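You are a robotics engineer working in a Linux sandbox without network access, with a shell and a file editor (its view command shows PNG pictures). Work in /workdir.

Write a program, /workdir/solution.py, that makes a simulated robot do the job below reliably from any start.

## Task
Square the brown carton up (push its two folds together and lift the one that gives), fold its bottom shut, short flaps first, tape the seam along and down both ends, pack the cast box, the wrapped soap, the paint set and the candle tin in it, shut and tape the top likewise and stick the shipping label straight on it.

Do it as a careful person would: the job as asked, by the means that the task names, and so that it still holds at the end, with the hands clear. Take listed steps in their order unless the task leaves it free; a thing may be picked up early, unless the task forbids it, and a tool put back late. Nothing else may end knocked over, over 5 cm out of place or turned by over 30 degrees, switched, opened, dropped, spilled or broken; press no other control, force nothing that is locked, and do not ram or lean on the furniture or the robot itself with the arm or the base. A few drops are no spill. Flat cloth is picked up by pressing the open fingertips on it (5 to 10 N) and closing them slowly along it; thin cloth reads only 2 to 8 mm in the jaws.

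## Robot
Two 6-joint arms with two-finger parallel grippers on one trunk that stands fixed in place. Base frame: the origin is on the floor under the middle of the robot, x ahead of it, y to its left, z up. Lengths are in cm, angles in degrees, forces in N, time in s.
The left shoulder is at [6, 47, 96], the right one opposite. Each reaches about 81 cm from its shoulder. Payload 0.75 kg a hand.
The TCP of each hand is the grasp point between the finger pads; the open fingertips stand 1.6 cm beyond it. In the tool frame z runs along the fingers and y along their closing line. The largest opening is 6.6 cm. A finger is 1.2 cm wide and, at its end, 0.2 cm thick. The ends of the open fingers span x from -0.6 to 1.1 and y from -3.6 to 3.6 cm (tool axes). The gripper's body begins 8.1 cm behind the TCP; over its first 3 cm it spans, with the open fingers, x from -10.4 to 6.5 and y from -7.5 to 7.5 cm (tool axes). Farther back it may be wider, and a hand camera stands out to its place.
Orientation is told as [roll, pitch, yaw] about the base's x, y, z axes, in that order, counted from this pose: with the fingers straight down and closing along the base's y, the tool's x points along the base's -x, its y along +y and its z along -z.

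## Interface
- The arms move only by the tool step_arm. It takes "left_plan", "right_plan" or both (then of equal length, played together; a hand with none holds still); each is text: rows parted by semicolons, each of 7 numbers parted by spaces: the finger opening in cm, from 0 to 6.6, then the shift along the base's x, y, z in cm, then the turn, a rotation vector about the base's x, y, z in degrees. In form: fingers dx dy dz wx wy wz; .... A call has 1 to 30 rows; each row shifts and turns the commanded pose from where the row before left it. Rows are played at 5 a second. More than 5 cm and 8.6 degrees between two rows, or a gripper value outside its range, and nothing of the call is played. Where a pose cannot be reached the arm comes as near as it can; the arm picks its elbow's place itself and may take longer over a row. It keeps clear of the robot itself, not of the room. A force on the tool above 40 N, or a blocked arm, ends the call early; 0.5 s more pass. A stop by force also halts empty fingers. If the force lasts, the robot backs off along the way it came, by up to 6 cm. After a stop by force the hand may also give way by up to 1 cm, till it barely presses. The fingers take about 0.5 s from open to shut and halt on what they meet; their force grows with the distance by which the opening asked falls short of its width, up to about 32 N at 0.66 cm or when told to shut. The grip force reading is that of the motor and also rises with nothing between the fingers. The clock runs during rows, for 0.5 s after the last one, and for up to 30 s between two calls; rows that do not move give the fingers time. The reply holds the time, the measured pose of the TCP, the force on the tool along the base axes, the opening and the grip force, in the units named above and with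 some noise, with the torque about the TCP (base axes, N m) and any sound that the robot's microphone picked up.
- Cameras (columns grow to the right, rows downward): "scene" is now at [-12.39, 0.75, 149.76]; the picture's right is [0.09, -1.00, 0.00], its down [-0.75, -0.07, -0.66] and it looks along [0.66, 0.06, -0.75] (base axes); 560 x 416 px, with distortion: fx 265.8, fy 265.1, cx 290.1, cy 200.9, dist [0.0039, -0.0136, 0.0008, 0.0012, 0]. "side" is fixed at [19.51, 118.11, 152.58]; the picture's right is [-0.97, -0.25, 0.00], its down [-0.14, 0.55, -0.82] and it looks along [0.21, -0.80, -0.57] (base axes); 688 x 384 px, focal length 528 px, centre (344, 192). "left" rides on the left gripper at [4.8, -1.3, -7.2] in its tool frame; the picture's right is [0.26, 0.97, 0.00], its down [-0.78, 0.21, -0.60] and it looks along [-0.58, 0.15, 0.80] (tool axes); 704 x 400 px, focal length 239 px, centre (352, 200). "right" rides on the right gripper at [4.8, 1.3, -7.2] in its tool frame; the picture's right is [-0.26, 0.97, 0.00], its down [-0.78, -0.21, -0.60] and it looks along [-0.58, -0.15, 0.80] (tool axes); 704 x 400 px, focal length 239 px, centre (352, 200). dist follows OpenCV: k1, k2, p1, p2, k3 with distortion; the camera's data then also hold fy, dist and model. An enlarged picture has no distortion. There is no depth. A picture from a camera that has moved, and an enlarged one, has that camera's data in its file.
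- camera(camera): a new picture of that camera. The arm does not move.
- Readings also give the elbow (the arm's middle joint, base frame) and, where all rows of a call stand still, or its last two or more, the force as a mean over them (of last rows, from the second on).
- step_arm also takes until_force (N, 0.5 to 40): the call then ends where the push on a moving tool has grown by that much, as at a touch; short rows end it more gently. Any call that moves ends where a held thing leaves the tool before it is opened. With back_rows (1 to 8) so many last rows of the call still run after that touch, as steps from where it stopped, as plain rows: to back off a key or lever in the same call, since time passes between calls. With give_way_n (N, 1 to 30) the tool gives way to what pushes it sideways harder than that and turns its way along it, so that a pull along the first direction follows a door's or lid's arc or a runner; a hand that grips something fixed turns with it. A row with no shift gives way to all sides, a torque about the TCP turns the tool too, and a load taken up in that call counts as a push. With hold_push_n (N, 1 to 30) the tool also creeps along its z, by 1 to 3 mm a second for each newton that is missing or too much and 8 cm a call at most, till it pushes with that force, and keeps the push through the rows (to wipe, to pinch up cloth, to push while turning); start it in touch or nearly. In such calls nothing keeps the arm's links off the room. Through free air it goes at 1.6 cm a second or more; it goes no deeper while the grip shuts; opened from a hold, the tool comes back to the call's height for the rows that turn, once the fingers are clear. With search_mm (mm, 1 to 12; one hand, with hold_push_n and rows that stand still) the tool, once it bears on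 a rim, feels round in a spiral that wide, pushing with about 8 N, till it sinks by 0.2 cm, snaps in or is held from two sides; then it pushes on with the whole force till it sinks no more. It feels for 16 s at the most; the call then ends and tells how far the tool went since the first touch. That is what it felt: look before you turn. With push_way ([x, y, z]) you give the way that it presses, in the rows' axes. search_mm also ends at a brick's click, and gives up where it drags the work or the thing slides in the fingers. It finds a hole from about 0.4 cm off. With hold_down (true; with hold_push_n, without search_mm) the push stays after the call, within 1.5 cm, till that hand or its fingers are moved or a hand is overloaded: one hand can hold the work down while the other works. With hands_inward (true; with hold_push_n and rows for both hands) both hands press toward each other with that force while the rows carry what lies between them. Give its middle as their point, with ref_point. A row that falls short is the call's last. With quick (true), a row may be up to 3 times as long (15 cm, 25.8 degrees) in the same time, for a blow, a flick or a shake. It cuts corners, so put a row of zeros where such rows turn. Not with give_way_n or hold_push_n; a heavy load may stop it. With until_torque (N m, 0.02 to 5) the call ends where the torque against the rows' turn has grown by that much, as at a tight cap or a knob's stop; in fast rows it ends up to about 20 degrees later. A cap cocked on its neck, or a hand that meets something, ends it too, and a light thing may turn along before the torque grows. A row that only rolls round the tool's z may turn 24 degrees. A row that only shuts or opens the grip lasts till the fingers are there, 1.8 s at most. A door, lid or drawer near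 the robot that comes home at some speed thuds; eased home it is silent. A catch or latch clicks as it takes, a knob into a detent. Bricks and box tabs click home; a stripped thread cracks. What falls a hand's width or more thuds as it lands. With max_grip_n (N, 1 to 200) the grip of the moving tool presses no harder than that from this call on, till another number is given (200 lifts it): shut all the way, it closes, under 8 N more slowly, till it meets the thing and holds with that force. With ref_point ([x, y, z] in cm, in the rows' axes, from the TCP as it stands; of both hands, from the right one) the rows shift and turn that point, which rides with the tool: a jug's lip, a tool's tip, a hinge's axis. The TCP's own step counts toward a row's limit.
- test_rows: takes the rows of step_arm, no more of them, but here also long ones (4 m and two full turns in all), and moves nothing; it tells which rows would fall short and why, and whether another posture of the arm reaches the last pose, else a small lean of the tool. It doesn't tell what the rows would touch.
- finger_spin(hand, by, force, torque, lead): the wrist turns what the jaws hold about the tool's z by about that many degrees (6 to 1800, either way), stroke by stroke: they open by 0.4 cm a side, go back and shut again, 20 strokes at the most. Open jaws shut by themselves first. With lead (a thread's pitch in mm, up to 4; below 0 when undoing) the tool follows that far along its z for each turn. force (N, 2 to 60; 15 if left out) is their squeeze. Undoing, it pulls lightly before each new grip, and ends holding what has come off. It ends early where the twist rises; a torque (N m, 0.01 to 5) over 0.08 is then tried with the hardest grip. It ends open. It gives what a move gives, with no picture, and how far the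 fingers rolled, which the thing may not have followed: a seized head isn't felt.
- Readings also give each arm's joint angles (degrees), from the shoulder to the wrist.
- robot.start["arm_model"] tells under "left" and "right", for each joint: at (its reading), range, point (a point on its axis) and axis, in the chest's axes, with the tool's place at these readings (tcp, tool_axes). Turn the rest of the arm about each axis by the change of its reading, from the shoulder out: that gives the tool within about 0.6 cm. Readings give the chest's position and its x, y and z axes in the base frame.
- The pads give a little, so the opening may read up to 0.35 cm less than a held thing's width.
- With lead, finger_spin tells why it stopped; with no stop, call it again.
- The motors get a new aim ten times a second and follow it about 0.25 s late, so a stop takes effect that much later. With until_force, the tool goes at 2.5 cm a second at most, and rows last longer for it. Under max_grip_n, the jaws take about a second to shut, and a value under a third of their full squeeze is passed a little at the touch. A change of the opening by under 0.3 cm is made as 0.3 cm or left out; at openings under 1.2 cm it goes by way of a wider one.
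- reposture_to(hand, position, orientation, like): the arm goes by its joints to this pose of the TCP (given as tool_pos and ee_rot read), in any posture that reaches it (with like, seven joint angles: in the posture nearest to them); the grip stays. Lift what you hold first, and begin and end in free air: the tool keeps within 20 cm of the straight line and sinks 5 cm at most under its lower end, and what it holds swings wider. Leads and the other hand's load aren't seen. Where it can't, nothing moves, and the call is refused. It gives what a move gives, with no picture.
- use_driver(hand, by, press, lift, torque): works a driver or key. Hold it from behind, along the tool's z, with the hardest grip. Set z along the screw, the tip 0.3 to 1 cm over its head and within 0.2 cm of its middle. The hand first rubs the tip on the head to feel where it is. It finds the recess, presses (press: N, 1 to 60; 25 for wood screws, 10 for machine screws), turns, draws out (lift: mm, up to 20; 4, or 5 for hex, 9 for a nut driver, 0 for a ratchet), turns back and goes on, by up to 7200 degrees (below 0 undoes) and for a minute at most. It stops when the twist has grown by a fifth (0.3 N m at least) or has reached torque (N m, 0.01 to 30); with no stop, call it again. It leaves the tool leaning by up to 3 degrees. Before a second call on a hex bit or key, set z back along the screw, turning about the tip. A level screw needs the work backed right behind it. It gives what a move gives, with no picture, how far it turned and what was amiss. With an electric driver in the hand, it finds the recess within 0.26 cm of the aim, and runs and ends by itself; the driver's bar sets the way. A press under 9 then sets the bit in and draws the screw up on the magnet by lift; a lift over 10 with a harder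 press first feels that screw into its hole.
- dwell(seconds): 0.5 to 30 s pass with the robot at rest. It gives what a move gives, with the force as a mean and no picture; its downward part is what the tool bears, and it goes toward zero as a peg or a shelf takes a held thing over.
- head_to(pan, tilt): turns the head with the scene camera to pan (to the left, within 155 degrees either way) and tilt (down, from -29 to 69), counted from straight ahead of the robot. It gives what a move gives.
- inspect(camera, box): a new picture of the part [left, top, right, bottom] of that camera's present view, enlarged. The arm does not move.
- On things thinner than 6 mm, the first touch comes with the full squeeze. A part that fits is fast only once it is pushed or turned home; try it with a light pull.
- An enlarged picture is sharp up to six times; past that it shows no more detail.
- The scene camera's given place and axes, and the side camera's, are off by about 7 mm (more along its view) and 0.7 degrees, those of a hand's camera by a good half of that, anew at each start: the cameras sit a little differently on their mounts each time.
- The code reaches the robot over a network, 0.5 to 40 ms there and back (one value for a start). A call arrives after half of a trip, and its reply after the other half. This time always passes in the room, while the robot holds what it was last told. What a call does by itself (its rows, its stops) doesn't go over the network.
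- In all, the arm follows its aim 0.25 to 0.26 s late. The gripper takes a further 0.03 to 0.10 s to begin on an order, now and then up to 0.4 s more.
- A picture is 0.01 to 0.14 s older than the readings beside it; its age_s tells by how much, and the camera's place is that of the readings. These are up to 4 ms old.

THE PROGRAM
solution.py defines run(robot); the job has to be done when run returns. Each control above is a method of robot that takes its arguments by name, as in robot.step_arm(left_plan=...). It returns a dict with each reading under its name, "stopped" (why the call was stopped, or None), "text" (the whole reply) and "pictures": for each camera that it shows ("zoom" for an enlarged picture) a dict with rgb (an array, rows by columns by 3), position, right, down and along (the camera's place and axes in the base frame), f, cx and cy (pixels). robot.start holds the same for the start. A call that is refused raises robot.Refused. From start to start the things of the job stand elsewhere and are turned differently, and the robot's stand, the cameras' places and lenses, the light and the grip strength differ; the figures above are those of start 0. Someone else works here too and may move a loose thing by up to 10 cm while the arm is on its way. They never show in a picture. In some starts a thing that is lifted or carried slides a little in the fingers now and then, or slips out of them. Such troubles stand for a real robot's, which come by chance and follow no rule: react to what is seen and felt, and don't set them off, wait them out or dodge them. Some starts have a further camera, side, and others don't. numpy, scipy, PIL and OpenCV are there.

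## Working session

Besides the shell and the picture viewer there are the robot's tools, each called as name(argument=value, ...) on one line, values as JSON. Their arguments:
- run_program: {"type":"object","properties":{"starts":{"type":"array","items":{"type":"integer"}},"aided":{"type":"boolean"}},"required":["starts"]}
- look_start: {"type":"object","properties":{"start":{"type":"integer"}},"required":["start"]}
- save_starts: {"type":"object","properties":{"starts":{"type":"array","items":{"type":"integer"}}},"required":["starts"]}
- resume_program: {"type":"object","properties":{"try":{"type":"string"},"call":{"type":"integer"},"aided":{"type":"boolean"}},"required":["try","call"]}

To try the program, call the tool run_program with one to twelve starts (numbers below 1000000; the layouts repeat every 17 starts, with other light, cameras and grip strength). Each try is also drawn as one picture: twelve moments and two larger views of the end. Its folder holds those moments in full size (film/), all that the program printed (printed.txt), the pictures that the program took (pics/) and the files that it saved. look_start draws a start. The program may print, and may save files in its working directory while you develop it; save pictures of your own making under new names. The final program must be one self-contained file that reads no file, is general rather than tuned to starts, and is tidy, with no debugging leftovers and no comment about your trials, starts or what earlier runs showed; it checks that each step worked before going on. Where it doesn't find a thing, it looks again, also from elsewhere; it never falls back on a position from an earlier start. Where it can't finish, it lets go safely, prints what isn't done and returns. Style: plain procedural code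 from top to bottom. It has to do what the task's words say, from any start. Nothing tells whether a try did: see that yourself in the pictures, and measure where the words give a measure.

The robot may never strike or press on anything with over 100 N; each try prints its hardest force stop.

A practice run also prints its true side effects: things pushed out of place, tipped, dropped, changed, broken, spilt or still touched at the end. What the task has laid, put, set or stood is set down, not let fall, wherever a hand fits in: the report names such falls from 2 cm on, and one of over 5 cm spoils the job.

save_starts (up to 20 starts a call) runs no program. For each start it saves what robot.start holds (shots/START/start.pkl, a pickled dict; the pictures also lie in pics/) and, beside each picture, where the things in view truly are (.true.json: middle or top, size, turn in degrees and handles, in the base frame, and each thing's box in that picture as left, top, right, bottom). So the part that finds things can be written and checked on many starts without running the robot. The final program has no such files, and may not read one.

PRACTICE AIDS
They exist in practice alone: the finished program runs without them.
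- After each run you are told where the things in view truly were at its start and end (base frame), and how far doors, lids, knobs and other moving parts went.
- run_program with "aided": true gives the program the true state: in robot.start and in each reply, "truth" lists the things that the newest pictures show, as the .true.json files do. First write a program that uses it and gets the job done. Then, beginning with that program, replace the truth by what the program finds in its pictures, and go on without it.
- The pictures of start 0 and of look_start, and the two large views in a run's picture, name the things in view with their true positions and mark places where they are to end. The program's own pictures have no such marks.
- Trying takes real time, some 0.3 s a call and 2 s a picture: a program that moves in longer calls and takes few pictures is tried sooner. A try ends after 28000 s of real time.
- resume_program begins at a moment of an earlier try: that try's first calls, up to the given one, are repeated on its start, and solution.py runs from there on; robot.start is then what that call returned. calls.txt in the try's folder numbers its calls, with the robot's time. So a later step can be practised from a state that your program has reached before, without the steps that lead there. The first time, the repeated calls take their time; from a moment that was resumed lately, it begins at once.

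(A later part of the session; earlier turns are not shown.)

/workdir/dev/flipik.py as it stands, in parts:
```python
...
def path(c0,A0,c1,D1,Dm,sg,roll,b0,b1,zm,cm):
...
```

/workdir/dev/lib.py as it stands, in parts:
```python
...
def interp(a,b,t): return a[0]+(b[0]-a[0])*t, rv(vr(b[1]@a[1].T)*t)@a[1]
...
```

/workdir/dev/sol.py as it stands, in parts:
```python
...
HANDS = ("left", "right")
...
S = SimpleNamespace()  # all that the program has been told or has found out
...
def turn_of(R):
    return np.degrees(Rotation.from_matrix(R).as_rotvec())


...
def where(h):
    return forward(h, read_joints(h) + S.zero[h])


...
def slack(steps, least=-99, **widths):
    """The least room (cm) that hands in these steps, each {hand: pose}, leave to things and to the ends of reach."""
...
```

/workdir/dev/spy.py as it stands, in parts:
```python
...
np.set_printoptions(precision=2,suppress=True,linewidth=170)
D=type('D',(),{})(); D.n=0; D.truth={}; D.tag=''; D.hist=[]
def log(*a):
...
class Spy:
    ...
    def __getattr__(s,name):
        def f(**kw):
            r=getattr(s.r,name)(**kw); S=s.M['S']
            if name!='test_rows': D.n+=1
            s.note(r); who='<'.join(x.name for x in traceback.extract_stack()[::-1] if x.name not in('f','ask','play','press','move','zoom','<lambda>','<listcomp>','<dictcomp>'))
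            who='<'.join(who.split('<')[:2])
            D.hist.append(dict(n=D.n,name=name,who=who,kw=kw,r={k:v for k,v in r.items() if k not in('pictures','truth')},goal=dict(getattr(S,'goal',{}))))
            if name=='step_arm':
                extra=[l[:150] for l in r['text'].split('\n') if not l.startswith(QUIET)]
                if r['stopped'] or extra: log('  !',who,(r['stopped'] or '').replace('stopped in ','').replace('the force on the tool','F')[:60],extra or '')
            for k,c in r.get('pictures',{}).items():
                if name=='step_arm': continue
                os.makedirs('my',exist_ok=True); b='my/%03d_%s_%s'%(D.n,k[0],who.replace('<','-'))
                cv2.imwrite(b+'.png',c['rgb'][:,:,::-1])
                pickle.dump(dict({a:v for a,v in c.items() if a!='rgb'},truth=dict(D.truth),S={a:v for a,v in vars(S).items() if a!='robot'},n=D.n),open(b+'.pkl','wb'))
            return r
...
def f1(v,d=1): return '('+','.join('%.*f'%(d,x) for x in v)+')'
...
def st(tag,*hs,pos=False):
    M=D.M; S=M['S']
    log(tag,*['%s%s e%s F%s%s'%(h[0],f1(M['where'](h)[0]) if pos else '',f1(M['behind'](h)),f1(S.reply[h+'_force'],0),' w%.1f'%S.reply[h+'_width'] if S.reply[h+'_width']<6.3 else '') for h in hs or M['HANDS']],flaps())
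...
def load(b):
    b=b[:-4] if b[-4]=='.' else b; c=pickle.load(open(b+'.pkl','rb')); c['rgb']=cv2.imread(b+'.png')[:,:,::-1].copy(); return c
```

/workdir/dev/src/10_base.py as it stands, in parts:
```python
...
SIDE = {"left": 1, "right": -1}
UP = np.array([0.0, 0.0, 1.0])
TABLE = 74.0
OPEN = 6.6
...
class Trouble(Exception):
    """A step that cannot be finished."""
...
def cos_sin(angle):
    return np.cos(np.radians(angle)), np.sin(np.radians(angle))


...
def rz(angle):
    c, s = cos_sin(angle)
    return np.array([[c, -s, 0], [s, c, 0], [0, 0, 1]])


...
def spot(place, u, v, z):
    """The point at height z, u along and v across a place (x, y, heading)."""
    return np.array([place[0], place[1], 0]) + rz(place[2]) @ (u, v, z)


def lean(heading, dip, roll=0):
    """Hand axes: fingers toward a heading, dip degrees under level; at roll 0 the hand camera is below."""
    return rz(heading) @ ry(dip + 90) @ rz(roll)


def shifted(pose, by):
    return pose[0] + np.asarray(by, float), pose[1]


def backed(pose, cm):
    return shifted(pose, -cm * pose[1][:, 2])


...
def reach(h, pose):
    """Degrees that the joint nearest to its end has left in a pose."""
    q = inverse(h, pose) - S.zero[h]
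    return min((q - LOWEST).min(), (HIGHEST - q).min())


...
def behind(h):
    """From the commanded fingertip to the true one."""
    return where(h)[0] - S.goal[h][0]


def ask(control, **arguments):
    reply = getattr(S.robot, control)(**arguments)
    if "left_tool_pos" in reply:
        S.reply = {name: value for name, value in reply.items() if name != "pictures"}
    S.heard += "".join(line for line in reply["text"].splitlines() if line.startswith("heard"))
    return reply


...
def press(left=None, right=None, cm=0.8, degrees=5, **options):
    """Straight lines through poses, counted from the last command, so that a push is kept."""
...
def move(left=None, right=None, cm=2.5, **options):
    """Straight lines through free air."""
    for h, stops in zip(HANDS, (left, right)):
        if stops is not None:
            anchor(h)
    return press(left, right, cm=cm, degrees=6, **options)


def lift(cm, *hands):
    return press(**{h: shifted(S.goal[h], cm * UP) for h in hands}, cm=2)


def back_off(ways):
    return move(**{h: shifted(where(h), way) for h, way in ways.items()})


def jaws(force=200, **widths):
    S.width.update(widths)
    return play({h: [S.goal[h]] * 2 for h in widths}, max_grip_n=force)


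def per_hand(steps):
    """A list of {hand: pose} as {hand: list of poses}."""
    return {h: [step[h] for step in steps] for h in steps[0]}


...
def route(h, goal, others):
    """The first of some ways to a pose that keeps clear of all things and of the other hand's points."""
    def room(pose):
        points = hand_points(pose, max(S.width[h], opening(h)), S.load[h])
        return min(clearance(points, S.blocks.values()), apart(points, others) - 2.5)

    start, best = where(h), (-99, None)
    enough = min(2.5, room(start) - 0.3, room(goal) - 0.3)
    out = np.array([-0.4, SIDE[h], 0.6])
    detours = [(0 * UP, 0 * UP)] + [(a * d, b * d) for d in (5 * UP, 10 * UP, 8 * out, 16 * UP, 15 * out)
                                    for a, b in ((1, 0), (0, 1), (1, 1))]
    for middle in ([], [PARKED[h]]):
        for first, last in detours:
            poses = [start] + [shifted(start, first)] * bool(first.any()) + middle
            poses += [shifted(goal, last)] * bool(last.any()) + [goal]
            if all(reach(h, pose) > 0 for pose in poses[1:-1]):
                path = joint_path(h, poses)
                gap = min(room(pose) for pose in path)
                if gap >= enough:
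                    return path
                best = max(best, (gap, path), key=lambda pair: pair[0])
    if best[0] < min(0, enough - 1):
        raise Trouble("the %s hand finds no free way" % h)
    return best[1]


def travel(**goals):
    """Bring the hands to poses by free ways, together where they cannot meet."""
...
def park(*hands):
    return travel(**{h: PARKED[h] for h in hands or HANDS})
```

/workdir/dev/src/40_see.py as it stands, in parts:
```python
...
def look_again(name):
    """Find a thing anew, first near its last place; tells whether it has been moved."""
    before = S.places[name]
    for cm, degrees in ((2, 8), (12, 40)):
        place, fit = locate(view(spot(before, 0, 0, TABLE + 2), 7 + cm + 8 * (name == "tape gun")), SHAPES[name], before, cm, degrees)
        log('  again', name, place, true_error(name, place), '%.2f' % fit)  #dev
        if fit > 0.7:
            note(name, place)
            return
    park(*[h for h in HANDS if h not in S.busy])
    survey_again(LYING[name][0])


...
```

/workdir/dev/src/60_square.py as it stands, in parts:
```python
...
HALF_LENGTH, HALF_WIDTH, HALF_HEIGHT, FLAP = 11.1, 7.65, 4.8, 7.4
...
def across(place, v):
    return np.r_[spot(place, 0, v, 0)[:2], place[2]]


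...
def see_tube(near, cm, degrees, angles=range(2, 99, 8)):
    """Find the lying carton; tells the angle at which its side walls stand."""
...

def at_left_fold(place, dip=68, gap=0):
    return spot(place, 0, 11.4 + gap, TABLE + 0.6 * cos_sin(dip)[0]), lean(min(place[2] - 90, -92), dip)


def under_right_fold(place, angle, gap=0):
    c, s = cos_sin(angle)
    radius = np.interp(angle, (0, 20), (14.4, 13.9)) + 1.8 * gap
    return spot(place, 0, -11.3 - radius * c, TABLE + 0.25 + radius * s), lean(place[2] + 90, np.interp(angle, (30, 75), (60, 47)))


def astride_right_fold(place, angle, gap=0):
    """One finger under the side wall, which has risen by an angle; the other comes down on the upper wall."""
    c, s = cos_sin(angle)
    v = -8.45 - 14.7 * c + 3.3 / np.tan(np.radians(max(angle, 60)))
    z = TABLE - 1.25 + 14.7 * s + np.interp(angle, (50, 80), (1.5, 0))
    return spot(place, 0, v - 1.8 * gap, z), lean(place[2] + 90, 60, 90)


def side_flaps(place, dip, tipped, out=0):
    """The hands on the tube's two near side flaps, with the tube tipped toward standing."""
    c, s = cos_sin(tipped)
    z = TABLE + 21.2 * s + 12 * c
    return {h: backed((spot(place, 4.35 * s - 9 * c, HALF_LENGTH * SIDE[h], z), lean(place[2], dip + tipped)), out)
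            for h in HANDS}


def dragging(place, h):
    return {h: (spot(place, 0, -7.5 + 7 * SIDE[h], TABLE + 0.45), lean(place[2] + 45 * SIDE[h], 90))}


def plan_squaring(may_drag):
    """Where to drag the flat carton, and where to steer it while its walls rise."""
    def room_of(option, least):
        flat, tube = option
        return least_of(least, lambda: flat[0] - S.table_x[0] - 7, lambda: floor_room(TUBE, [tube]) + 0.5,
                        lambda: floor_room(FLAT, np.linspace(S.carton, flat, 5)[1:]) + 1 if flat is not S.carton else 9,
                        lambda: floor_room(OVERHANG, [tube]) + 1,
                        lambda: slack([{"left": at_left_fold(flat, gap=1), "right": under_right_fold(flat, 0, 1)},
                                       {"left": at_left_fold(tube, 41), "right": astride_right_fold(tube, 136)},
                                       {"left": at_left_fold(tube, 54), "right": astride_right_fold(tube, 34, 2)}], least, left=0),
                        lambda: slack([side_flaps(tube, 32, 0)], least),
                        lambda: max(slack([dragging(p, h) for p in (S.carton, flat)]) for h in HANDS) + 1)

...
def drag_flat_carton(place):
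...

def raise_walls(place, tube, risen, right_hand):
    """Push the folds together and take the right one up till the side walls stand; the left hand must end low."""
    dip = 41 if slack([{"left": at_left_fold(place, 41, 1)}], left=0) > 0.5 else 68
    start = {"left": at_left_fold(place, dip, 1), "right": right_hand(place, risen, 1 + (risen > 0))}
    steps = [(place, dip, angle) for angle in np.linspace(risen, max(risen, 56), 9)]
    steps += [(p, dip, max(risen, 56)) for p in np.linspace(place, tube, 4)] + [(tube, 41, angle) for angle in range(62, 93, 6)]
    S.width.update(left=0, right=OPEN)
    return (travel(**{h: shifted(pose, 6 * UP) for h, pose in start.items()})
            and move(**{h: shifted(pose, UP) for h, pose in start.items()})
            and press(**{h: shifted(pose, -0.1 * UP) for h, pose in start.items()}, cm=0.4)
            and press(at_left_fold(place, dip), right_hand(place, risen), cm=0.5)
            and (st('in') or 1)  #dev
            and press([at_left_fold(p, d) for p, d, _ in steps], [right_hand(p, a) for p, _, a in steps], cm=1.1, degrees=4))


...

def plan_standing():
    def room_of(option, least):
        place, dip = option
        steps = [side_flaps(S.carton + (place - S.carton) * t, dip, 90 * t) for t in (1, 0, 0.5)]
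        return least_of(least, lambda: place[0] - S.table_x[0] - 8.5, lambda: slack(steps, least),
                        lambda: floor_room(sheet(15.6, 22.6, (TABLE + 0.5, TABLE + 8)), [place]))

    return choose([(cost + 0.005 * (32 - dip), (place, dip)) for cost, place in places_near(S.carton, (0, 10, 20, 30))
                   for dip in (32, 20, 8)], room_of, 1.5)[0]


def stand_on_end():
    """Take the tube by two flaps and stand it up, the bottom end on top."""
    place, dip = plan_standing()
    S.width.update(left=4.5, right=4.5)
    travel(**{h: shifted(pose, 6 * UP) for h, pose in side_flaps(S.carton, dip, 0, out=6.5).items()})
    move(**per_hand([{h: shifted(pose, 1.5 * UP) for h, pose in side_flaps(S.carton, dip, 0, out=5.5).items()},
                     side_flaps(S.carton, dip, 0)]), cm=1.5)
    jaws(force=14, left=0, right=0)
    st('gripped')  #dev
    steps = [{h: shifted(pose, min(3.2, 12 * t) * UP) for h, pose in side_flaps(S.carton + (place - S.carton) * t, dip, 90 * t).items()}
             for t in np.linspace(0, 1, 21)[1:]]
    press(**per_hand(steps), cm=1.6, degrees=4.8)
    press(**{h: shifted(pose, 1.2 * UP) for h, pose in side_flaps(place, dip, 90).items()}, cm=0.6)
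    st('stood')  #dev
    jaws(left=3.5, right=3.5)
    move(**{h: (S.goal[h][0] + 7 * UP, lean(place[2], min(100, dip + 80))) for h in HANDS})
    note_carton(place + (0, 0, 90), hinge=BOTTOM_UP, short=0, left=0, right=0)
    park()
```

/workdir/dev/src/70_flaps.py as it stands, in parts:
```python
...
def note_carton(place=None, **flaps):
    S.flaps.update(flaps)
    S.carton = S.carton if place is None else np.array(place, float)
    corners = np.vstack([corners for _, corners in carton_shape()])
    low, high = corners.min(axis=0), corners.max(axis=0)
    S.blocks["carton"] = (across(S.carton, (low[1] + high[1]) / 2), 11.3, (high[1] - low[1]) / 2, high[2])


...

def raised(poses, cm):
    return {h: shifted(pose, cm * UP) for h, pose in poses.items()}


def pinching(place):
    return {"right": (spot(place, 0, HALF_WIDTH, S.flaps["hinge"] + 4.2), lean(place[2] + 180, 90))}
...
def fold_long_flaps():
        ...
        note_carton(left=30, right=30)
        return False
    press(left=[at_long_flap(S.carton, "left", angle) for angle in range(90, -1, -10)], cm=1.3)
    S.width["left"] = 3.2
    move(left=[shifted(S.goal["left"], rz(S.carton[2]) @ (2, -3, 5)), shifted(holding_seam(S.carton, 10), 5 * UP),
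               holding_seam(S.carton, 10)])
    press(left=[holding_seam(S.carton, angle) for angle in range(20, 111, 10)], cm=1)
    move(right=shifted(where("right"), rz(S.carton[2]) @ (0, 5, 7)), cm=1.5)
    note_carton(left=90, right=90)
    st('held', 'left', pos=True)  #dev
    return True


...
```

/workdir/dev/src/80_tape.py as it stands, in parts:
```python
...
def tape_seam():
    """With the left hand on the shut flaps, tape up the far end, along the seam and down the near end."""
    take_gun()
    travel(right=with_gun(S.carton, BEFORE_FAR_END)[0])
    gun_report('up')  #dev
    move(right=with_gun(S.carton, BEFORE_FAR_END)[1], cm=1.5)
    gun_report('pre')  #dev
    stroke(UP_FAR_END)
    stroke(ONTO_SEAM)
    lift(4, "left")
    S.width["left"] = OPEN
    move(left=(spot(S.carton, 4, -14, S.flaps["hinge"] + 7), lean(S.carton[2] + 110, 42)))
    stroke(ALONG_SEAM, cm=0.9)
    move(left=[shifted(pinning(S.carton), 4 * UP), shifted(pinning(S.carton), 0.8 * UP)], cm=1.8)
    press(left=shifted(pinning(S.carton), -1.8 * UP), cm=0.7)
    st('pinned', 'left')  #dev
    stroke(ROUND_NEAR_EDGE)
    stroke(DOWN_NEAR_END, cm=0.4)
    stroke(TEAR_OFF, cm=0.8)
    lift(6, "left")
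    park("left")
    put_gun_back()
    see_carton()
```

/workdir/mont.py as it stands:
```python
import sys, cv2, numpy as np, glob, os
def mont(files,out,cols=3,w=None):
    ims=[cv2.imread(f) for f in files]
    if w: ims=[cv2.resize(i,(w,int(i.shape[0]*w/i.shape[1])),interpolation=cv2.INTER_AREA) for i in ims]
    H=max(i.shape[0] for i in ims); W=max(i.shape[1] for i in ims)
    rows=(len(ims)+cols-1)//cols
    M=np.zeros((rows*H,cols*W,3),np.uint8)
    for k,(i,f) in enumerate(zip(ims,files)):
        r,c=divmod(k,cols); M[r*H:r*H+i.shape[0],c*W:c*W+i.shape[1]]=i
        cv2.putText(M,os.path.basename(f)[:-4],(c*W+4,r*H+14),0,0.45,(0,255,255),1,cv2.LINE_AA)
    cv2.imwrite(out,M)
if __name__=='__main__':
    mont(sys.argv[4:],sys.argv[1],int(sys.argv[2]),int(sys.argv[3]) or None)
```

```bash
cd /workdir && ./lg 'saw\|cal \|table\|== [01]' 175 | sed 's/; the commanded pose.*//' | head -120
```

```text
#### runs/073_start138
 30 == 2 square  t=34 wall=87
 31   tube 2 err [0.46 0.15 1.14] 0.91  | (36.4,4.0,74.2) -102 0
 31   chose (array([ 36.  ,   1.5 , -10.86]), array([ 34.87,  -4.39, -10.86])) room 0.9
 34 on r e(0.1,0.2,1.1) F(-3,-4,17)  | (36.6,4.2,74.4) -102 1
 35 dragged r e(0.2,0.9,1.0) F(6,9,5)  | (36.5,1.6,74.6) -106 2
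 39   tube 2 err [0.54 0.1  1.11] 0.89  | (36.6,1.2,74.2) -107 0
 39   chose (array([ 37.14,   1.3 , -15.89]), array([ 35.5 ,  -4.47, -15.89])) room 0.1
 42   ! raise_walls<square_up row 3 (right hand): F passed its limit at 40 N (the readings 
 45   tube 2 err [0.54 0.13 1.22] 0.89  | (36.6,1.2,74.2) -107 0
 45   chose (array([ 37.14,   1.33, -15.78]), array([ 35.51,  -4.44, -15.78])) room 0.0
 49   ! raise_walls<square_up row 3 (right hand): F passed its limit at 57 N (the readings 
 52   tube 2 err [0.61 0.22 0.96] 0.88  | (36.6,1.2,74.2) -107 0
 52   chose (array([ 37.21,   1.42, -16.04]), array([ 35.55,  -4.35, -16.04])) room -0.0
 56   ! raise_walls<square_up row 3 (right hand): F passed its limit at 57 N (the readings 
 58 FAILED Trouble('the carton does not square up')  | (36.6,1.2,74.2) -107 0 
#### runs/073_start140
 30 == 2 square  t=34 wall=83
 31   tube 2 err [-0.1   0.17  0.49] 1.00  | (40.8,7.9,74.2) -90 0
 31   chose (array([31.5 ,  7.5 ,  0.49]), array([31.58, -1.5 ,  0.49])) room 0.9
 34 on r e(-0.1,0.1,0.6) F(1,-1,12)  | (40.8,8.0,74.3) -90 1
 35 dragged r e(0.4,-0.0,0.6) F(6,7,2)  | (32.9,7.5,74.4) -96 1
 39   tube 2 err [ 0.1   0.1  -0.02] 0.80  | (32.8,7.4,74.2) -96 0
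 39   chose (array([32.9 ,  7.5 , -6.02]), array([31.96, -1.45, -6.02])) room 0.4
 43   ! raise_walls<square_up row 4 (right hand): F passed its limit at 46 N (the readings 
 46   tube 2 err [ 0.18  0.09 -0.02] 0.80  | (32.8,7.4,74.2) -96 0
 46   chose (array([32.98,  7.49, -6.02]), array([32.03, -1.46, -6.02])) room 0.4
 50   ! raise_walls<square_up row 4 (right hand): F passed its limit at 49 N (the readings 
 53   tube 2 err [0.15 0.08 0.09] 0.80  | (32.8,7.4,74.2) -96 0
 53   chose (array([32.95,  7.48, -5.91]), array([32.02, -1.47, -5.91])) room 0.4
 57   ! raise_walls<square_up row 4 (right hand): F passed its limit at 47 N (the readings 
 59 FAILED Trouble('the carton does not square up')  | (32.8,7.4,74.2) -96 0 
#### runs/073_start147
 30 == 2 square  t=34 wall=92
 31   tube 2 err [0.73 0.06 0.13] 0.99  | (36.7,6.3,74.2) -86 0
 31   chose (array([37.43,  6.36,  4.13]), array([37.43,  6.36,  4.13])) room 0.7
 35 in l e(0.2,0.3,-0.1) F(-6,9,8) w0.0 r e(0.3,-0.3,-0.0) F(-4,-7,4)  | (36.6,6.8,74.2) -85 0
 37 92 l e(0.3,0.2,-0.1) F(-2,5,4) w0.0 r e(1.0,0.1,0.9) F(-3,-5,9) lw=94 | (36.2,6.1,74.2) -90 0
 41   tube 34 err [ 0.03 -0.18 -0.67] 0.98  | (36.2,6.4,74.2) -89 0
 41   chose (array([36.23,  6.22,  0.33]), array([36.23,  6.22,  0.33])) room 1.2
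 45 in l e(0.3,0.5,-0.1) F(-8,18,13) w0.0 r e(0.9,-2.2,-0.2) F(-7,-32,13) lw=26 | (36.6,6.9,74.2) -87 0
 46   ! raise_walls<square_up row 10 (right hand): F passed its limit at 40 N (the reading 
 49   tube 34 err [0.33 0.12 0.77] 0.99  | (36.9,6.8,74.2) -86 0
 49   chose (array([37.23,  6.92,  4.77]), array([37.23,  6.92,  4.77])) room 1.2
 53 in l e(0.2,0.0,-0.0) F(-3,5,4) w0.0 r e(-0.2,-0.3,-0.1) F(-5,-4,1) lw=36 | (36.9,7.1,74.2) -86 0
 54 92 l e(0.4,0.2,-0.1) F(-2,5,4) w0.0 r e(0.4,-0.3,0.3) F(-4,-8,6) lw=92 | (37.2,6.7,74.2) -85 0
 56 136 r e(-0.2,-0.1,0.4) F(-7,-8,8) lw=135 | (37.1,6.7,74.2) -85 0
 61   tube 82 err [0.43 1.22 0.62] 0.96  | (37.1,6.2,74.2) -85 0
 61 == 3 stand  t=125 wall=272
 61   chose (array([31.5,  3. ,  0. ]), 32) room 1.5
 64 gripped l e(0.1,0.3,-0.0) F(-1,0,3) w0.2 r e(0.2,0.1,-0.1) F(-0,-5,2) w0.3 lw=91 rw=91 | (39.8,7.2,74.2) -88 0
 65   ! stand_on_end<drive  ['right hand out of reach, approached as far as the arm can: row 25 (row 25: joint 5 at its end (1 is at the shoulder); short by 1.1 cm and 5.0 deg
 66 stood l e(-0.2,-0.2,1.3) F(8,-4,20) w0.3 r e(0.0,-0.2,0.7) F(-1,-3,13) w0.4 lbf=-3 rbf=4 lw=89 rw=89 | (23.4,2.5,86.3) -90 90
 69 == 4 place  t=152 wall=320
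 71   carton [31.94  2.44 90.25] [ 0.39 -0.19 -0.75] 0.92  | (23.9,2.5,86.4) -89 90
 71   chose [ 34.5  -3.  160. ] room 2.0
 73   carton [31.88  2.64 91.31] [0.33 0.01 0.31] 0.75 lw=89 rw=89 | (23.9,2.5,86.4) -89 90
 75 pinched r e(-0.3,-0.1,-0.8) F(1,3,0) w0.2 lw=89 rw=89 | (23.4,2.5,86.4) -89 90
 80   carton [ 35.02  -3.5  160.19] [ 1.8  -0.49  0.19] 0.82  | (30.6,-10.2,86.4) -20 90
 81   carton [ 34.94  -3.5  160.19] [ 1.72 -0.49  0.19] 0.84  | (30.6,-10.2,86.4) -20 90
 82   carton [ 35.06  -3.5  159.56] [ 1.84 -0.49 -0.44] 0.88  | (30.6,-10.2,86.4) -20 90
 82   chose [ 35.06  -3.5  159.56] room 2.0
 82 == 5 fold  t=175 wall=355
 84   carton [ 34.76  -3.56 160.56] [ 1.54 -0.55  0.56] 0.67 lw=84 rw=84 | (30.6,-10.2,86.4) -20 90
 86 130 l e(-0.1,0.1,-0.0) F(6,-8,1) r e(-0.6,0.1,0.4) F(-9,-7,2) lbf=128 rbf=125 lw=87 rw=87 | (31.0,-10.5,86.4) -21 90
 88   ! crease_short_flaps<fold_shut row 1 (left hand): the held thing left the tool; the command 
 90 creased l e(-0.2,-0.3,0.3) F(-1,3,3) w1.0 r e(0.2,-0.1,-0.1) F(-6,-5,0) w1.1 lbf=167 rbf=166 lw=92 rw=92 | (32.1,-10.9,86.4) -21 90
 96   carton [ 35.    -3.56 159.31] [0.16 0.2  0.31] 0.90 lbf=98 rbf=97 lw=92 rw=92 | (32.1,-10.9,86.4) -21 90
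 99 long l(35.6,-2.3,91.7) e(-0.0,-0.3,1.4) F(3,-2,12) r(34.7,-4.6,91.5) e(0.2,0.4,1.3) F(2,1,12) fbf=91 kbf=91 lbf=98 rbf=97 lw=91 rw=91 | (32.2,-10.6,86.4) -20 90
103 held l(27.9,-0.8,91.5) e(-0.1,0.0,1.5) F(-2,-2,14) w3.2 fbf=91 kbf=90 lbf=98 rbf=104 lw=91 rw=91 | (32.2,-10.6,86.4) -20 90
103 == 6 tape  t=229 wall=483
104   again tape gun [ 44.21 -37.5   15.86] err [ 0.21  0.4  -0.14] 0.66
105   again tape gun [ 44.33 -37.72  16.26]  0.69
111 gun r e(-0.1,-0.2,-0.0) F(1,1,4) w2.2 lbf=98 lw=91 | (37.5,13.1,86.4) -66 90
112 lifted true (-54.5,12.9,-7.5) -kin (0.6,-0.5,0.1) dR (-1,-1,1) T0.10 C (9.4,19.7,-45.6) 
114   ! travel<tape_seam  ['right hand out of reach, approached as far as the arm can: row 20 (row 20: the arm is stretched; short by 0.6 cm and 0.0 degrees)']
114 up true (-26.6,6.6,1.7) -kin (-0.3,0.4,-0.1) dR (-1,-1,1) T-0.21 C (9.4,19.7,-45.6) 
115 pre true (-24.3,6.9,-7.2) -kin (0.3,-0.0,-0.2) dR (2,0,1) T0.03 C (9.4,19.7,-45.6) 
116 (-8.5,-4.9,-10,0,0) true (-20.1,11.5,-6.8) -kin (0.1,0.3,-0.2) dR (-1,-0,1) T0.02 C (9.4,19.7,-45.6) 
117 (-8.5,-1.4,-10,0,0) true (-21.4,12.1,-3.0) -kin (-1.4,1.3,-0.2) dR (-13,-3,1) T-0.14 C (9.4,19.7,-45.6) 
118 (-10,0.1,-10,-3,0) true (-21.2,9.6,-1.8) -kin (0.1,-0.0,-0.2) dR (2,-0,1) T-0.04 C (9.4,19.7,-45.6) 
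119 (-11,1.2,-8,-8,0) true (-21.2,8.3,-0.7) -kin (0.8,-0.7,-0.1) dR (10,1,1) T0.03 C (9.4,19.7,-45.6) 
120 (-10,1.1,0,-12,0) true (-20.9,10.3,-0.4) -kin (0.0,0.3,-0.2) dR (-1,-1,1) T-0.09 C (9.4,19.7,-45.6) 
121 (-8,0.2,5,-12,0) true (-19.6,11.8,-1.2) -kin (-0.1,0.4,-0.1) dR (-1,-1,1) T-0.06 C (9.4,19.7,-45.6) 
122 (-4,0.2,10,-12,0) true (-16.9,14.5,-0.9) -kin (-0.1,0.2,-0.1) dR (-1,-1,1) T-0.05 C (9.4,19.7,-45.6) 
125 (8.5,0.2,32,-12,0) true (-8.3,23.6,0.0) -kin (-0.3,0.5,-0.1) dR (-2,-1,1) T-0.23 C (9.4,19.7,-45.6) 
127 pinned l e(-0.3,0.2,-0.0) F(1,-2,6) fbf=66 kbf=41 lbf=98 lw=91 | (37.4,13.1,86.4) -66 90
128 (11,0.6,45,-10,3) true (-6.5,25.4,0.2) -kin (-0.3,0.6,-0.1) dR (-1,-1,0) T-0.28 C (9.3,19.7,-45.6) 
129 (12.5,0.6,55,-6,5) true (-5.6,26.4,0.3) -kin (-0.4,0.5,0.1) dR (-1,-1,1) T-0.33 C (9.3,19.7,-45.6) 
130 (13.5,0.3,75,0,5) true (-4.9,26.9,0.0) -kin (-0.3,0.5,0.2) dR (-1,-1,0) T-0.27 C (9.3,19.7,-45.6) 
131 (9,0.3,75,0,5) true (-8.2,23.7,-0.4) -kin (-0.3,0.5,0.1) dR (-1,-1,0) T-0.24 C (9.3,19.7,-45.6) 
132 (9,-2.6,75,0,5) true (-8.4,23.6,-2.5) -kin (-0.3,0.4,0.2) dR (-1,-1,0) T-0.25 C (9.3,19.7,-45.6) 
133 (14,-2.4,72,0,5) true (-4.5,27.1,-2.4) -kin (-0.4,0.5,0.2) dR (-1,-1,1) T-0.31 C (9.3,19.7,-45.6) 
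134 (15,0.6,50,0,5) true (-3.9,28.1,-0.2) -kin (-0.3,0.7,0.0) dR (-2,-1,0) T-0.18 C (9.3,19.7,-45.6) 
135 (15,6,40,0,0) true (-3.4,28.0,5.2) -kin (-0.2,0.5,-0.0) dR (-1,-0,0) T-0.33 C (9.3,19.7,-45.6) 
144   carton [ 39.88   1.68 166.31] [ -4.45 -14.65  51.31] 0.52 lbf=98 lw=90 | (37.4,13.1,86.4) -65 90
145   carton [ 43.62  10.86 183.38] [-0.71 -5.47 68.38] 0.67 lbf=98 lw=90 | (37.4,13.1,86.4) -65 90
146   carton [ 44.6   16.36 115.56] [0.27 0.03 0.56] 0.89 lbf=98 lw=90 | (37.4,13.1,86.4) -65 90
146 == END t=335 wall=757 lbf=98 lw=90 | (37.4,13.1,86.4) -65 90
#### runs/073_start148
 30 == 2 square  t=34 wall=85
 31   tube 2 err [ 0.7  -0.03 -0.53] 0.95  | (35.4,-4.7,74.2) -70 0
 31   chose (array([36.1 , -4.73, 19.47]), array([ 38.1 , -10.38,  19.47])) room 0.8
 35 in l e(-0.1,0.1,0.1) F(-7,12,10) w0.0 r e(0.4,-0.6,0.2) F(8,-5,3)  | (35.3,-4.7,74.2) -70 0
 37 92 l e(0.3,0.1,0.2) F(-2,5,11) w0.0 r e(1.0,0.2,1.3) F(9,0,11) lw=94 | (37.0,-10.5,74.6) -75 2
 41   tube 34 err [ 0.1  -0.08 -1.03] 0.97  | (37.3,-10.3,74.2) -73 0
 41   chose (array([ 37.4 , -10.38,  15.97]), array([ 37.4 , -10.38,  15.97])) room -0.5
 45 in l e(0.2,-0.1,0.2) F(-5,9,6) w0.0 r e(-0.6,-0.3,-0.2) F(6,-1,-1) lw=37 | (37.5,-10.5,74.2) -74 0
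 46 92 l e(0.3,0.1,0.2) F(-3,9,13) w0.0 r e(2.8,-3.4,1.2) F(4,-27,15) ftf=5 lw=69 | (37.9,-10.1,75.1) -71 6
 47   ! fold_walls_over<square_up row 13 (left hand): the arm was blocked (hand on something o 
 48   ! fold_walls_over<square_up row 9 (right hand): F passed its limit at 46 N (the readings 
 51   tube 34 err [ 1.14 -0.02 -4.54] 0.95  | (37.1,2.0,75.7) -73 8
 51   chose (array([38.24,  1.98, 12.46]), array([38.89, -0.95, 12.46])) room -0.4
 55 in l e(0.0,0.5,0.1) F(-13,21,16) w0.0 r e(1.5,-2.4,0.0) F(-3,-26,11) lw=33 | (37.3,2.1,75.7) -72 8
 56   ! raise_walls<square_up row 12 (left hand): F passed its limit at 50 N (the readings 
 59   tube 34 err [ 1.23  0.13 -4.01] 0.94  | (38.8,1.8,75.7) -67 8
 59   chose (array([40.03,  1.93, 18.99]), array([41.01, -0.91, 18.99])) room -0.4
 63 in l e(-0.2,0.7,0.1) F(-17,26,21) w0.0 r e(1.4,-2.3,-0.1) F(-1,-19,7) lw=33 | (38.9,2.1,75.7) -66 8
 64   ! raise_walls<square_up row 12 (left hand): F passed its limit at 48 N (the readings 
 66 FAILED Trouble('the carton does not square up')  | (40.2,1.6,75.7) -61 8 
```

```bash
cd /workdir && ls runs/073_start147/pics | head -12 | tr '\n' ' '; ls runs/073_start147/pics | wc -l; cat > dev/hs.py <<'EOF'
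"""hs RUN FROM TO [hands]: tracking of each call"""
import sys,glob,pickle; sys.path.insert(0,'/workdir/dev')
from sol import *; from spy import f1
d=glob.glob('/workdir/runs/'+sys.argv[1]+'*')[0]; H=pickle.load(open(d+'/hist.pkl','rb')); ck=pickle.load(open(sorted(glob.glob(d+'/ck/*'))[-1],'rb')); vars(S).update(ck['S'])
for e in H:
    if int(sys.argv[2])<=e['n']<=int(sys.argv[3]) and e['name'] in('step_arm','dwell'):
        S.reply=e['r']; hs=[h for h in HANDS if h+'_plan' in e['kw'] and h[0] in (sys.argv[4:] or ['lr'])[0]]
        print(e['n'],e['who'][:14],*['%s%s e%s r%s F%s q%s'%(h[0],f1(where(h)[0]),f1(where(h)[0]-e['goal'][h][0]),f1(turn_of(where(h)[1]@e['goal'][h][1].T),0),f1(S.reply[h+'_force'],0),f1(S.reply[h+'_joint angles'],0)) for h in hs],e.get('fl',''))
EOF
sed -i "s/goal=dict(getattr(S,'goal',{}))))/goal=dict(getattr(S,'goal',{})),fl=flaps()))/" dev/spy.py
python3 dev/hs.py 073_start138 40 42 r; python3 dev/hs.py 073_start140 41 43 r; python3 dev/hs.py 073_start147 42 46 r;python3 dev/hs.py 073_start147 50 53 r; python3 dev/hs.py 073_start148 45 47
```

```text
000_left.json 000_left.png 000_right.json 000_right.png 000_scene.json 000_scene.png 000_side.json 000_side.png 002_scene.json 002_scene.png 004_zoom.json 004_zoom.png 82
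40 travel<raise_w r(29.1,-25.5,80.0) e(-0.6,-0.3,-0.2) r(-0,1,0) F(2,-1,2) q(28,6,0,146,75,23,-110) 
41 raise_walls<sq r(29.6,-25.1,75.4) e(-0.0,0.1,0.2) r(-0,-1,0) F(-3,-2,2) q(28,18,0,145,106,22,-143) 
42 raise_walls<sq r(29.6,-25.0,74.6) e(-0.0,0.2,0.5) r(0,-1,1) F(-1,-3,6) q(28,20,0,145,112,23,-150) 
41 raise_walls<sq r(30.0,-19.6,75.3) e(-0.0,0.2,0.0) r(0,0,0) F(-3,-3,3) q(36,21,0,135,87,22,-128) 
42 raise_walls<sq r(30.3,-19.5,74.5) e(0.3,0.4,0.4) r(1,-0,-0) F(-0,-3,8) q(36,23,0,135,92,22,-134) 
43 raise_walls<sq r(30.4,-19.0,74.3) e(0.2,-1.0,0.1) r(-0,-1,1) F(-1,0,0) q(36,24,0,134,89,21,-130) 
42 travel<raise_w r(36.2,-16.2,88.2) e(-0.1,-0.1,-0.2) r(-1,0,0) F(-3,-2,1) q(35,12,0,112,33,46,8) 
43 raise_walls<sq r(36.1,-16.4,83.4) e(-0.2,-0.3,-0.1) r(-0,0,-0) F(1,2,2) q(34,18,0,116,42,39,-2) 
44 raise_walls<sq r(36.2,-16.4,82.4) e(-0.2,-0.3,0.0) r(-0,0,-1) F(1,1,3) q(34,19,0,116,43,38,-4) 
45 raise_walls<sq r(37.3,-14.8,82.2) e(0.9,-2.2,-0.2) r(-1,-0,-1) F(-7,-32,13) q(36,21,0,112,39,38,2) 
46 raise_walls<sq r(38.0,-10.0,88.2) e(1.7,-8.2,0.8) r(1,-2,-2) F(3,1,2) q(40,18,0,103,33,42,15) 
50 travel<raise_w r(39.2,-15.5,88.0) e(0.1,-0.2,-0.5) r(-1,0,0) F(-4,-3,1) q(32,18,0,103,32,52,4) 
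51 raise_walls<sq r(38.9,-15.5,83.4) e(-0.2,-0.2,-0.0) r(-0,0,-0) F(1,0,2) q(32,23,0,107,39,45,-4) 
52 raise_walls<sq r(38.8,-15.7,82.3) e(-0.3,-0.4,-0.0) r(-0,0,-1) F(1,0,3) q(32,24,0,108,40,43,-6) 
53 raise_walls<sq r(38.6,-12.0,82.3) e(-0.2,-0.3,-0.1) r(-0,0,-0) F(-5,-4,1) q(37,26,0,103,39,42,-0) 
45 raise_walls<sq l(34.5,0.5,74.4) e(0.2,-0.1,0.2) r(-1,-0,0) F(-5,9,6) q(52,43,0,87,28,36,-55) r(42.0,-28.7,82.3) e(-0.6,-0.3,-0.2) r(-0,0,0) F(6,-1,-1) q(12,24,0,108,37,57,-28) 
46 raise_walls<sq l(34.5,0.7,74.6) e(0.3,0.1,0.2) r(-0,-0,1) F(-3,9,13) q(45,43,0,103,101,35,-131) r(42.4,-21.6,88.6) e(2.8,-3.4,1.2) r(-0,-3,-4) F(4,-27,15) q(22,18,0,102,35,57,-10) 
47 fold_walls_ove l(34.0,9.9,82.9) e(-0.6,-1.2,-12.7) r(5,5,1) F(1,3,-0) q(35,23,0,116,75,42,-108) 
```

```bash
cd /workdir && python3 - <<'EOF'
import pickle
for r,ns in (('073_start138',(49,)),('073_start140',(43,)),('073_start148',(47,))):
    H=pickle.load(open(f'runs/{r}/hist.pkl','rb'))
    for e in H:
        if e['n'] in ns: print(r,e['r']['stopped'],e['kw'].get('right_plan',e['kw'].get('left_plan'))[:200],e['r']['right_torque'])
EOF
ls runs/073_start148/film | tr '\n' ' '; python3 mont.py v/a.png 3 420 runs/073_start138/film/0[57]* runs/073_start140/film/07* runs/073_start148/film/0[678]*
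```

```text
073_start138 stopped in row 3 (right hand): the force on the tool passed its limit at 57 N (the readings are from after the stop); the commanded pose is now the measured one 6.600 0.120 0.432 0.019 0.003 0.032 0.015; 6.600 0.120 0.432 0.019 0.002 0.032 0.016; 6.600 0.120 0.432 0.018 0.002 0.033 0.016; 6.600 0.119 0.432 0.018 0.001 0.034 0.016 [0.02, 1.02, 0.53]
073_start140 stopped in row 4 (right hand): the force on the tool passed its limit at 46 N (the readings are from after the stop); the commanded pose is now the measured one 6.600 0.046 0.449 0.023 0.003 0.010 0.004; 6.600 0.046 0.449 0.023 0.003 0.010 0.005; 6.600 0.046 0.449 0.023 0.003 0.010 0.005; 6.600 0.046 0.449 0.023 0.003 0.011 0.005 [-0.11, 0.03, -0.05]
073_start148 stopped in row 13 (left hand): the arm was blocked (hand on something outside); the commanded pose is now the measured one 0.000 0.193 0.921 1.977 -0.605 -0.581 -0.016; 0.000 0.163 0.959 1.950 -0.581 -0.597 -0.027; 0.000 -0.039 0.913 1.268 -0.005 0.026 -0.056; 0.000 -0.042 0.912 1.267 -0.004 0.030 -0.064; 0.000 -0.044 0.9 [0.43, 0.03, -0.06]
00_0s.png 01_7s.png 02_13s.png 03_28s.png 04_42s.png 05_58s.png 06_65s.png 07_81s.png 08_93s.png 09_105s.png 10_115s.png 11_127s.png 
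```

View /workdir/v/a.png

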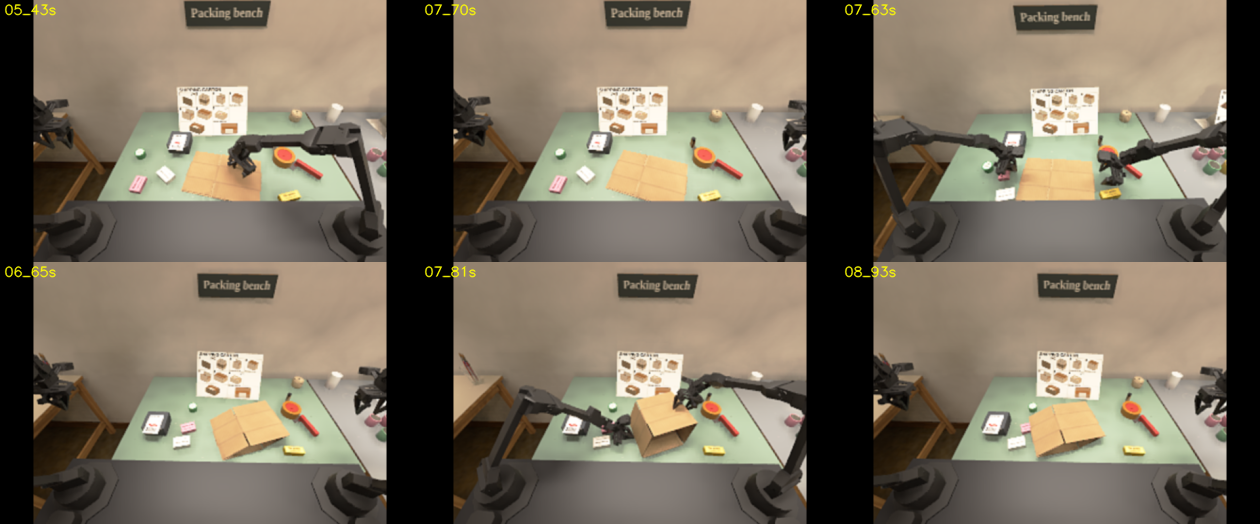

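```bash
cd /workdir
python3 - <<'EOF'
p='dev/src/60_square.py'; s=open(p).read()
a=s.index('def at_left_fold'); b=s.index('def dragging')
s=s[:a]+'''def at_left_fold(place, dip=68, gap=0):
    return spot(place, 1.6, 11.4 + gap, TABLE + 0.6 * cos_sin(dip)[0]), lean(min(place[2] - 90, -92), dip)


def under_right_fold(place, angle, gap=0):
    c, s = cos_sin(angle)
    radius = np.interp(angle, (0, 20), (14.4, 13.9))
    return (spot(place, 0, -11.3 - radius * c - 1.6 * gap, TABLE + 0.25 + radius * s),
            lean(place[2] + 90, np.interp(angle, (30, 75), (60, 47))))


def astride_right_fold(place, angle, under=2.4, swing=0, dip=64, roll=42):
    """The far finger on the side wall, a little under its edge; the near one comes over the upper wall."""
    c, s = cos_sin(angle)
    R = lean(place[2] + 90 + swing, dip, roll)
    return spot(place, OPEN / 2, -11.3 - 15.1 * c + 1.5 * c / s, TABLE + 0.25 + 15.1 * s - under) + R[:, 1] * OPEN / 2, R


def stepping_over(place):
    return [astride_right_fold(place, 95, *way) for way in ((1.3, 14, 40, 18), (1.4, 27, 35, 42), (1.5, 5, 45, 42), (1.8,), ())]


def side_flaps(place, dip, tipped, out=0):
    """The hands on the tube's two near side flaps, with the tube tipped toward standing."""
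    c, s = cos_sin(tipped)
    z = TABLE + 22.6 * s + 11.3 * c + min(2.2, tipped / 7)
    return {h: backed((spot(place, 3.65 * s - 10.4 * c, HALF_LENGTH * SIDE[h], z), lean(place[2], dip + tipped)), out)
            for h in HANDS}


'''+s[b:]
s=s.replace('''                                       {"left": at_left_fold(tube, 54), "right": astride_right_fold(tube, 34, 2)}], least, left=0),''','''                                       {"left": at_left_fold(tube, 54), "right": stepping_over(tube)[1]}], least, left=0),''')
a=s.index('def raise_walls'); b=s.index('def plan_standing')
s=s[:a]+'''def raise_walls(place, tube, risen):
    """Push the folds together and take the right one up till the side walls stand; the left hand must end low."""
    dip = 41 if slack([{"left": at_left_fold(place, 41, 1)}], left=0) > 0.5 else 68
    start = {"left": at_left_fold(place, dip, 1), "right": under_right_fold(place, risen, 1)}
    S.width.update(left=0, right=OPEN)
    if not (travel(**raised(start, 6)) and move(**raised(start, 1)) and press(**start, cm=0.35)):
        return False
    st('down')  #dev
    table = {h: np.clip(behind(h)[2] + 0.1, 0, 0.6) * UP for h in HANDS}
    steps = [(place, dip, angle) for angle in np.linspace(risen, max(risen, 56), 9)]
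    steps += [(p, dip, max(risen, 56)) for p in np.linspace(place, tube, 4)] + [(tube, 41, a) for a in (65, 72, 80, 88, 95)]
    left = [shifted(at_left_fold(p, d), table["left"]) for p, d, _ in steps]
    right = [shifted(under_right_fold(p, a), table["right"] * (a < 20)) for p, _, a in steps]
    return (move(left[0], right[0], cm=0.5)
            and (st('in') or 1)  #dev
            and press(left, right, cm=1.1, degrees=4))


def fold_walls_over(tube):
    """Bear on the upper wall and fold the side walls as far as they go, as they spring back by half a right angle."""
    st('95')  #dev
    for pose in stepping_over(tube)[:-1] * D.fine:  #dev
        press(right=pose, cm=1, degrees=6); st('step')  #dev
    for pose in stepping_over(tube)[-1:] * D.fine:  #dev
        press(right=pose, cm=1, degrees=6); st('step')  #dev
    if not D.fine: press(right=stepping_over(tube), cm=1, degrees=6); st('over')  #dev
    press(left=[shifted(backed(S.goal["left"], cm), up * UP) for cm, up in ((3, 0.5), (9, 3), (14, 12))], cm=2)
    st('left', 'right')  #dev
    if press(right=[astride_right_fold(tube, angle) for angle in range(100, 141, 5)], cm=1):
        st('140', 'right')  #dev
        ask("dwell", seconds=10)
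        press(right=[shifted(astride_right_fold(tube, angle, 0.5), rz(tube[2]) @ (0, -1, 0)) for angle in range(135, 69, -5)], cm=1.6)


def square_up():
    near, cm, degrees, drags = (np.mean(S.table_x) - 4, -3, 10), 18, 40, 0
    for _ in range(3):
        angle = see_tube(near, cm, degrees)
        if angle > 70:
            return
        near, tube = plan_squaring(angle < 8 and drags < 2)
        if near is not S.carton:
            drag_flat_carton(near)
            drags += 1
        else:
            if raise_walls(near, tube, max(0, angle - 18)):
                fold_walls_over(tube)
            near, S.blocks["carton"] = tube, (across(tube, -4), 12.3, 17, TABLE + 15.6)
        back_off({h: rz(near[2]) @ (0, 2 * SIDE[h], 4) for h in HANDS if where(h)[0][2] < 92})
        park()
        cm, degrees = 13, 30
    raise Trouble("the carton does not square up")


'''+s[b:]
a=s.index('    travel(**{h: shifted(pose, 6 * UP) for h, pose in side_flaps'); b=s.index('    jaws(left=3.5, right=3.5)')
s=s[:a]+'''    travel(**raised(side_flaps(S.carton, dip, 0, out=5), 6))
    move(**per_hand([raised(side_flaps(S.carton, dip, 0, out=4), 0.5), side_flaps(S.carton, dip, 0)]), cm=1.5)
    jaws(force=14, left=0, right=0)
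    st('gripped')  #dev
    press(**per_hand([side_flaps(S.carton + (place - S.carton) * t, dip, 90 * t) for t in np.linspace(0, 1, 21)[1:]]), cm=1.6, degrees=4.8)
    press(**raised(side_flaps(place, dip, 90), -2.2), cm=0.6)
    st('stood')  #dev
'''+s[b:]
open(p,'w').write(s)
p='dev/src/70_flaps.py'; s=open(p).read()
r='''def raised(poses, cm):
    return {h: shifted(pose, cm * UP) for h, pose in poses.items()}


'''
s=s.replace(r,''); s=s.replace('''    note_carton(left=90, right=90)
''','''    note_carton(left=90, right=90)
    S.busy = {"left"}
''');open(p,'w').write(s)
p='dev/src/10_base.py'; s=open(p).read()
s=s.replace('def backed(',r+'def backed(').replace("if all(reach(h, pose) > 0 for pose in poses[1:-1])","if all(reach(h, pose) > 8 for pose in poses[1:-1])")
s=s.replace("for h in hands or HANDS})","for h in hands or HANDS if h not in S.busy})")
open(p,'w').write(s)
p='dev/src/40_see.py'; s=open(p).read()
s=s.replace("    park(*[h for h in HANDS if h not in S.busy])\n","    park()\n").replace("if fit > 0.7:","if fit > 0.6:"); open(p,'w').write(s)
p='dev/src/80_tape.py'; s=open(p).read()
s=s.replace('''    lift(6, "left")
''','''    lift(6, "left")
    S.busy = set()
'''); open(p,'w').write(s)
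EOF
sed -i "s/D.hist=\[\]/D.hist=[]; D.fine=1/" dev/spy.py; ./build 073_start147 2 -u 3
```

```text
try 073_start147 call 30
```

resume_program(try="073_start147", call=30, aided=true)

```text
start 147: the program ran to its end; ended at 111 s after 27 calls; force stops 0; side effects: order carton back top is still touched; picture: runs/074_start147/film.png
truly, at the start (base frame, cm): brown carton middle [36.7, 6.3, 74.2], turned -86.0 degrees; cast box middle [25.5, 25.1, 75.5], turned -113.0 degrees; brown carton inside top [32.5, 6.0, 81.8], turned -86.0 degrees; wrapped soap middle [35.7, 46.4, 75.3], turned -97.0 degrees; paint set middle [23.5, -31.2, 75.6], turned -77.0 degrees; candle tin middle [42.9, 34.3, 75.8], turned 36.0 degrees; shipping label middle [55.2, 29.6, 81.5], turned -72.0 degrees; brown carton front bottom flap middle [28.1, 5.6, 74.2], turned to 0.0 degrees (shut 90.0, open 0.0); brown carton left bottom flap middle [28.2, 9.2, 74.8], turned to 0.0 degrees (shut 90.0, open 0.0); brown carton back bottom flap middle [29.2, -9.3, 75.1], turned to 0.0 degrees (shut 90.0, open 0.0); brown carton left wall middle [36.4, 9.8, 74.8], turned to 2.0 degrees (shut 90.0, open 0.0); brown carton back wall middle [37.8, -8.6, 75.1], turned to 178.0 degrees (shut 90.0, open 0.0); brown carton front top flap middle [45.3, 7.0, 74.2], turned to 0.0 degrees (shut 90.0, open 0.0); brown carton left top flap middle [44.6, 10.5, 74.8], turned to 0.0 degrees (shut 90.0, open 0.0); brown carton back top flap middle [46.4, -8.0, 75.1], turned to 0.0 degrees (shut 90.0, open 0.0); label feeder middle [57.6, 30.4, 77.7], turned -72.0 degrees
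truly, at the end (base frame, cm): brown carton middle [29.6, 8.5, 83.5], turned -96.0 degrees; cast box middle [25.4, 25.2, 75.5], turned -114.0 degrees; brown carton inside top [30.3, 8.0, 74.8], turned -96.0 degrees; wrapped soap middle [35.7, 46.4, 75.3], turned -97.0 degrees; paint set middle [23.5, -31.2, 75.6], turned -77.0 degrees; candle tin middle [42.9, 34.3, 75.8], turned 36.0 degrees; shipping label middle [55.2, 29.6, 81.5], turned -72.0 degrees; candle jar middle [36.0, -80.5, 77.0], turned -90.0 degrees; red tape gun middle [44.0, -37.9, 76.9], turned 16.0 degrees; candle jar middle [45.5, -80.5, 77.0], turned -90.0 degrees
truly, parts that move: brown carton front bottom flap turns from 90 (shut) to 0 (open) degrees: 0 at the start, -0.6 to 1.5 on the way, -0.6 at the end; brown carton left bottom flap turns from 90 (shut) to 0 (open) degrees: 0 at the start, -0.1 to 0.7 on the way, 0.7 at the end; brown carton back bottom flap turns from 90 (shut) to 0 (open) degrees: 0 at the start, 0 to 1.2 on the way, 1 at the end; brown carton left wall turns from 90 (shut) to 0 (open) degrees: 2 at the start, 2 to 94 on the way, 17.8 at the end; brown carton back wall turns from 90 (shut) to 0 (open) degrees: 178 at the start, 86 to 178 on the way, 162.2 at the end; brown carton front top flap turns from 90 (shut) to 0 (open) degrees: 0 at the start, -5.6 to 0.2 on the way, -3.8 at the end; brown carton left top flap turns from 90 (shut) to 0 (open) degrees: 0 at the start, 0 to 9.9 on the way, 4.9 at the end; brown carton back top flap turns from 90 (shut) to 0 (open) degrees: 0 at the start, -1.6 to 0 on the way, -0.4 at the end
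```

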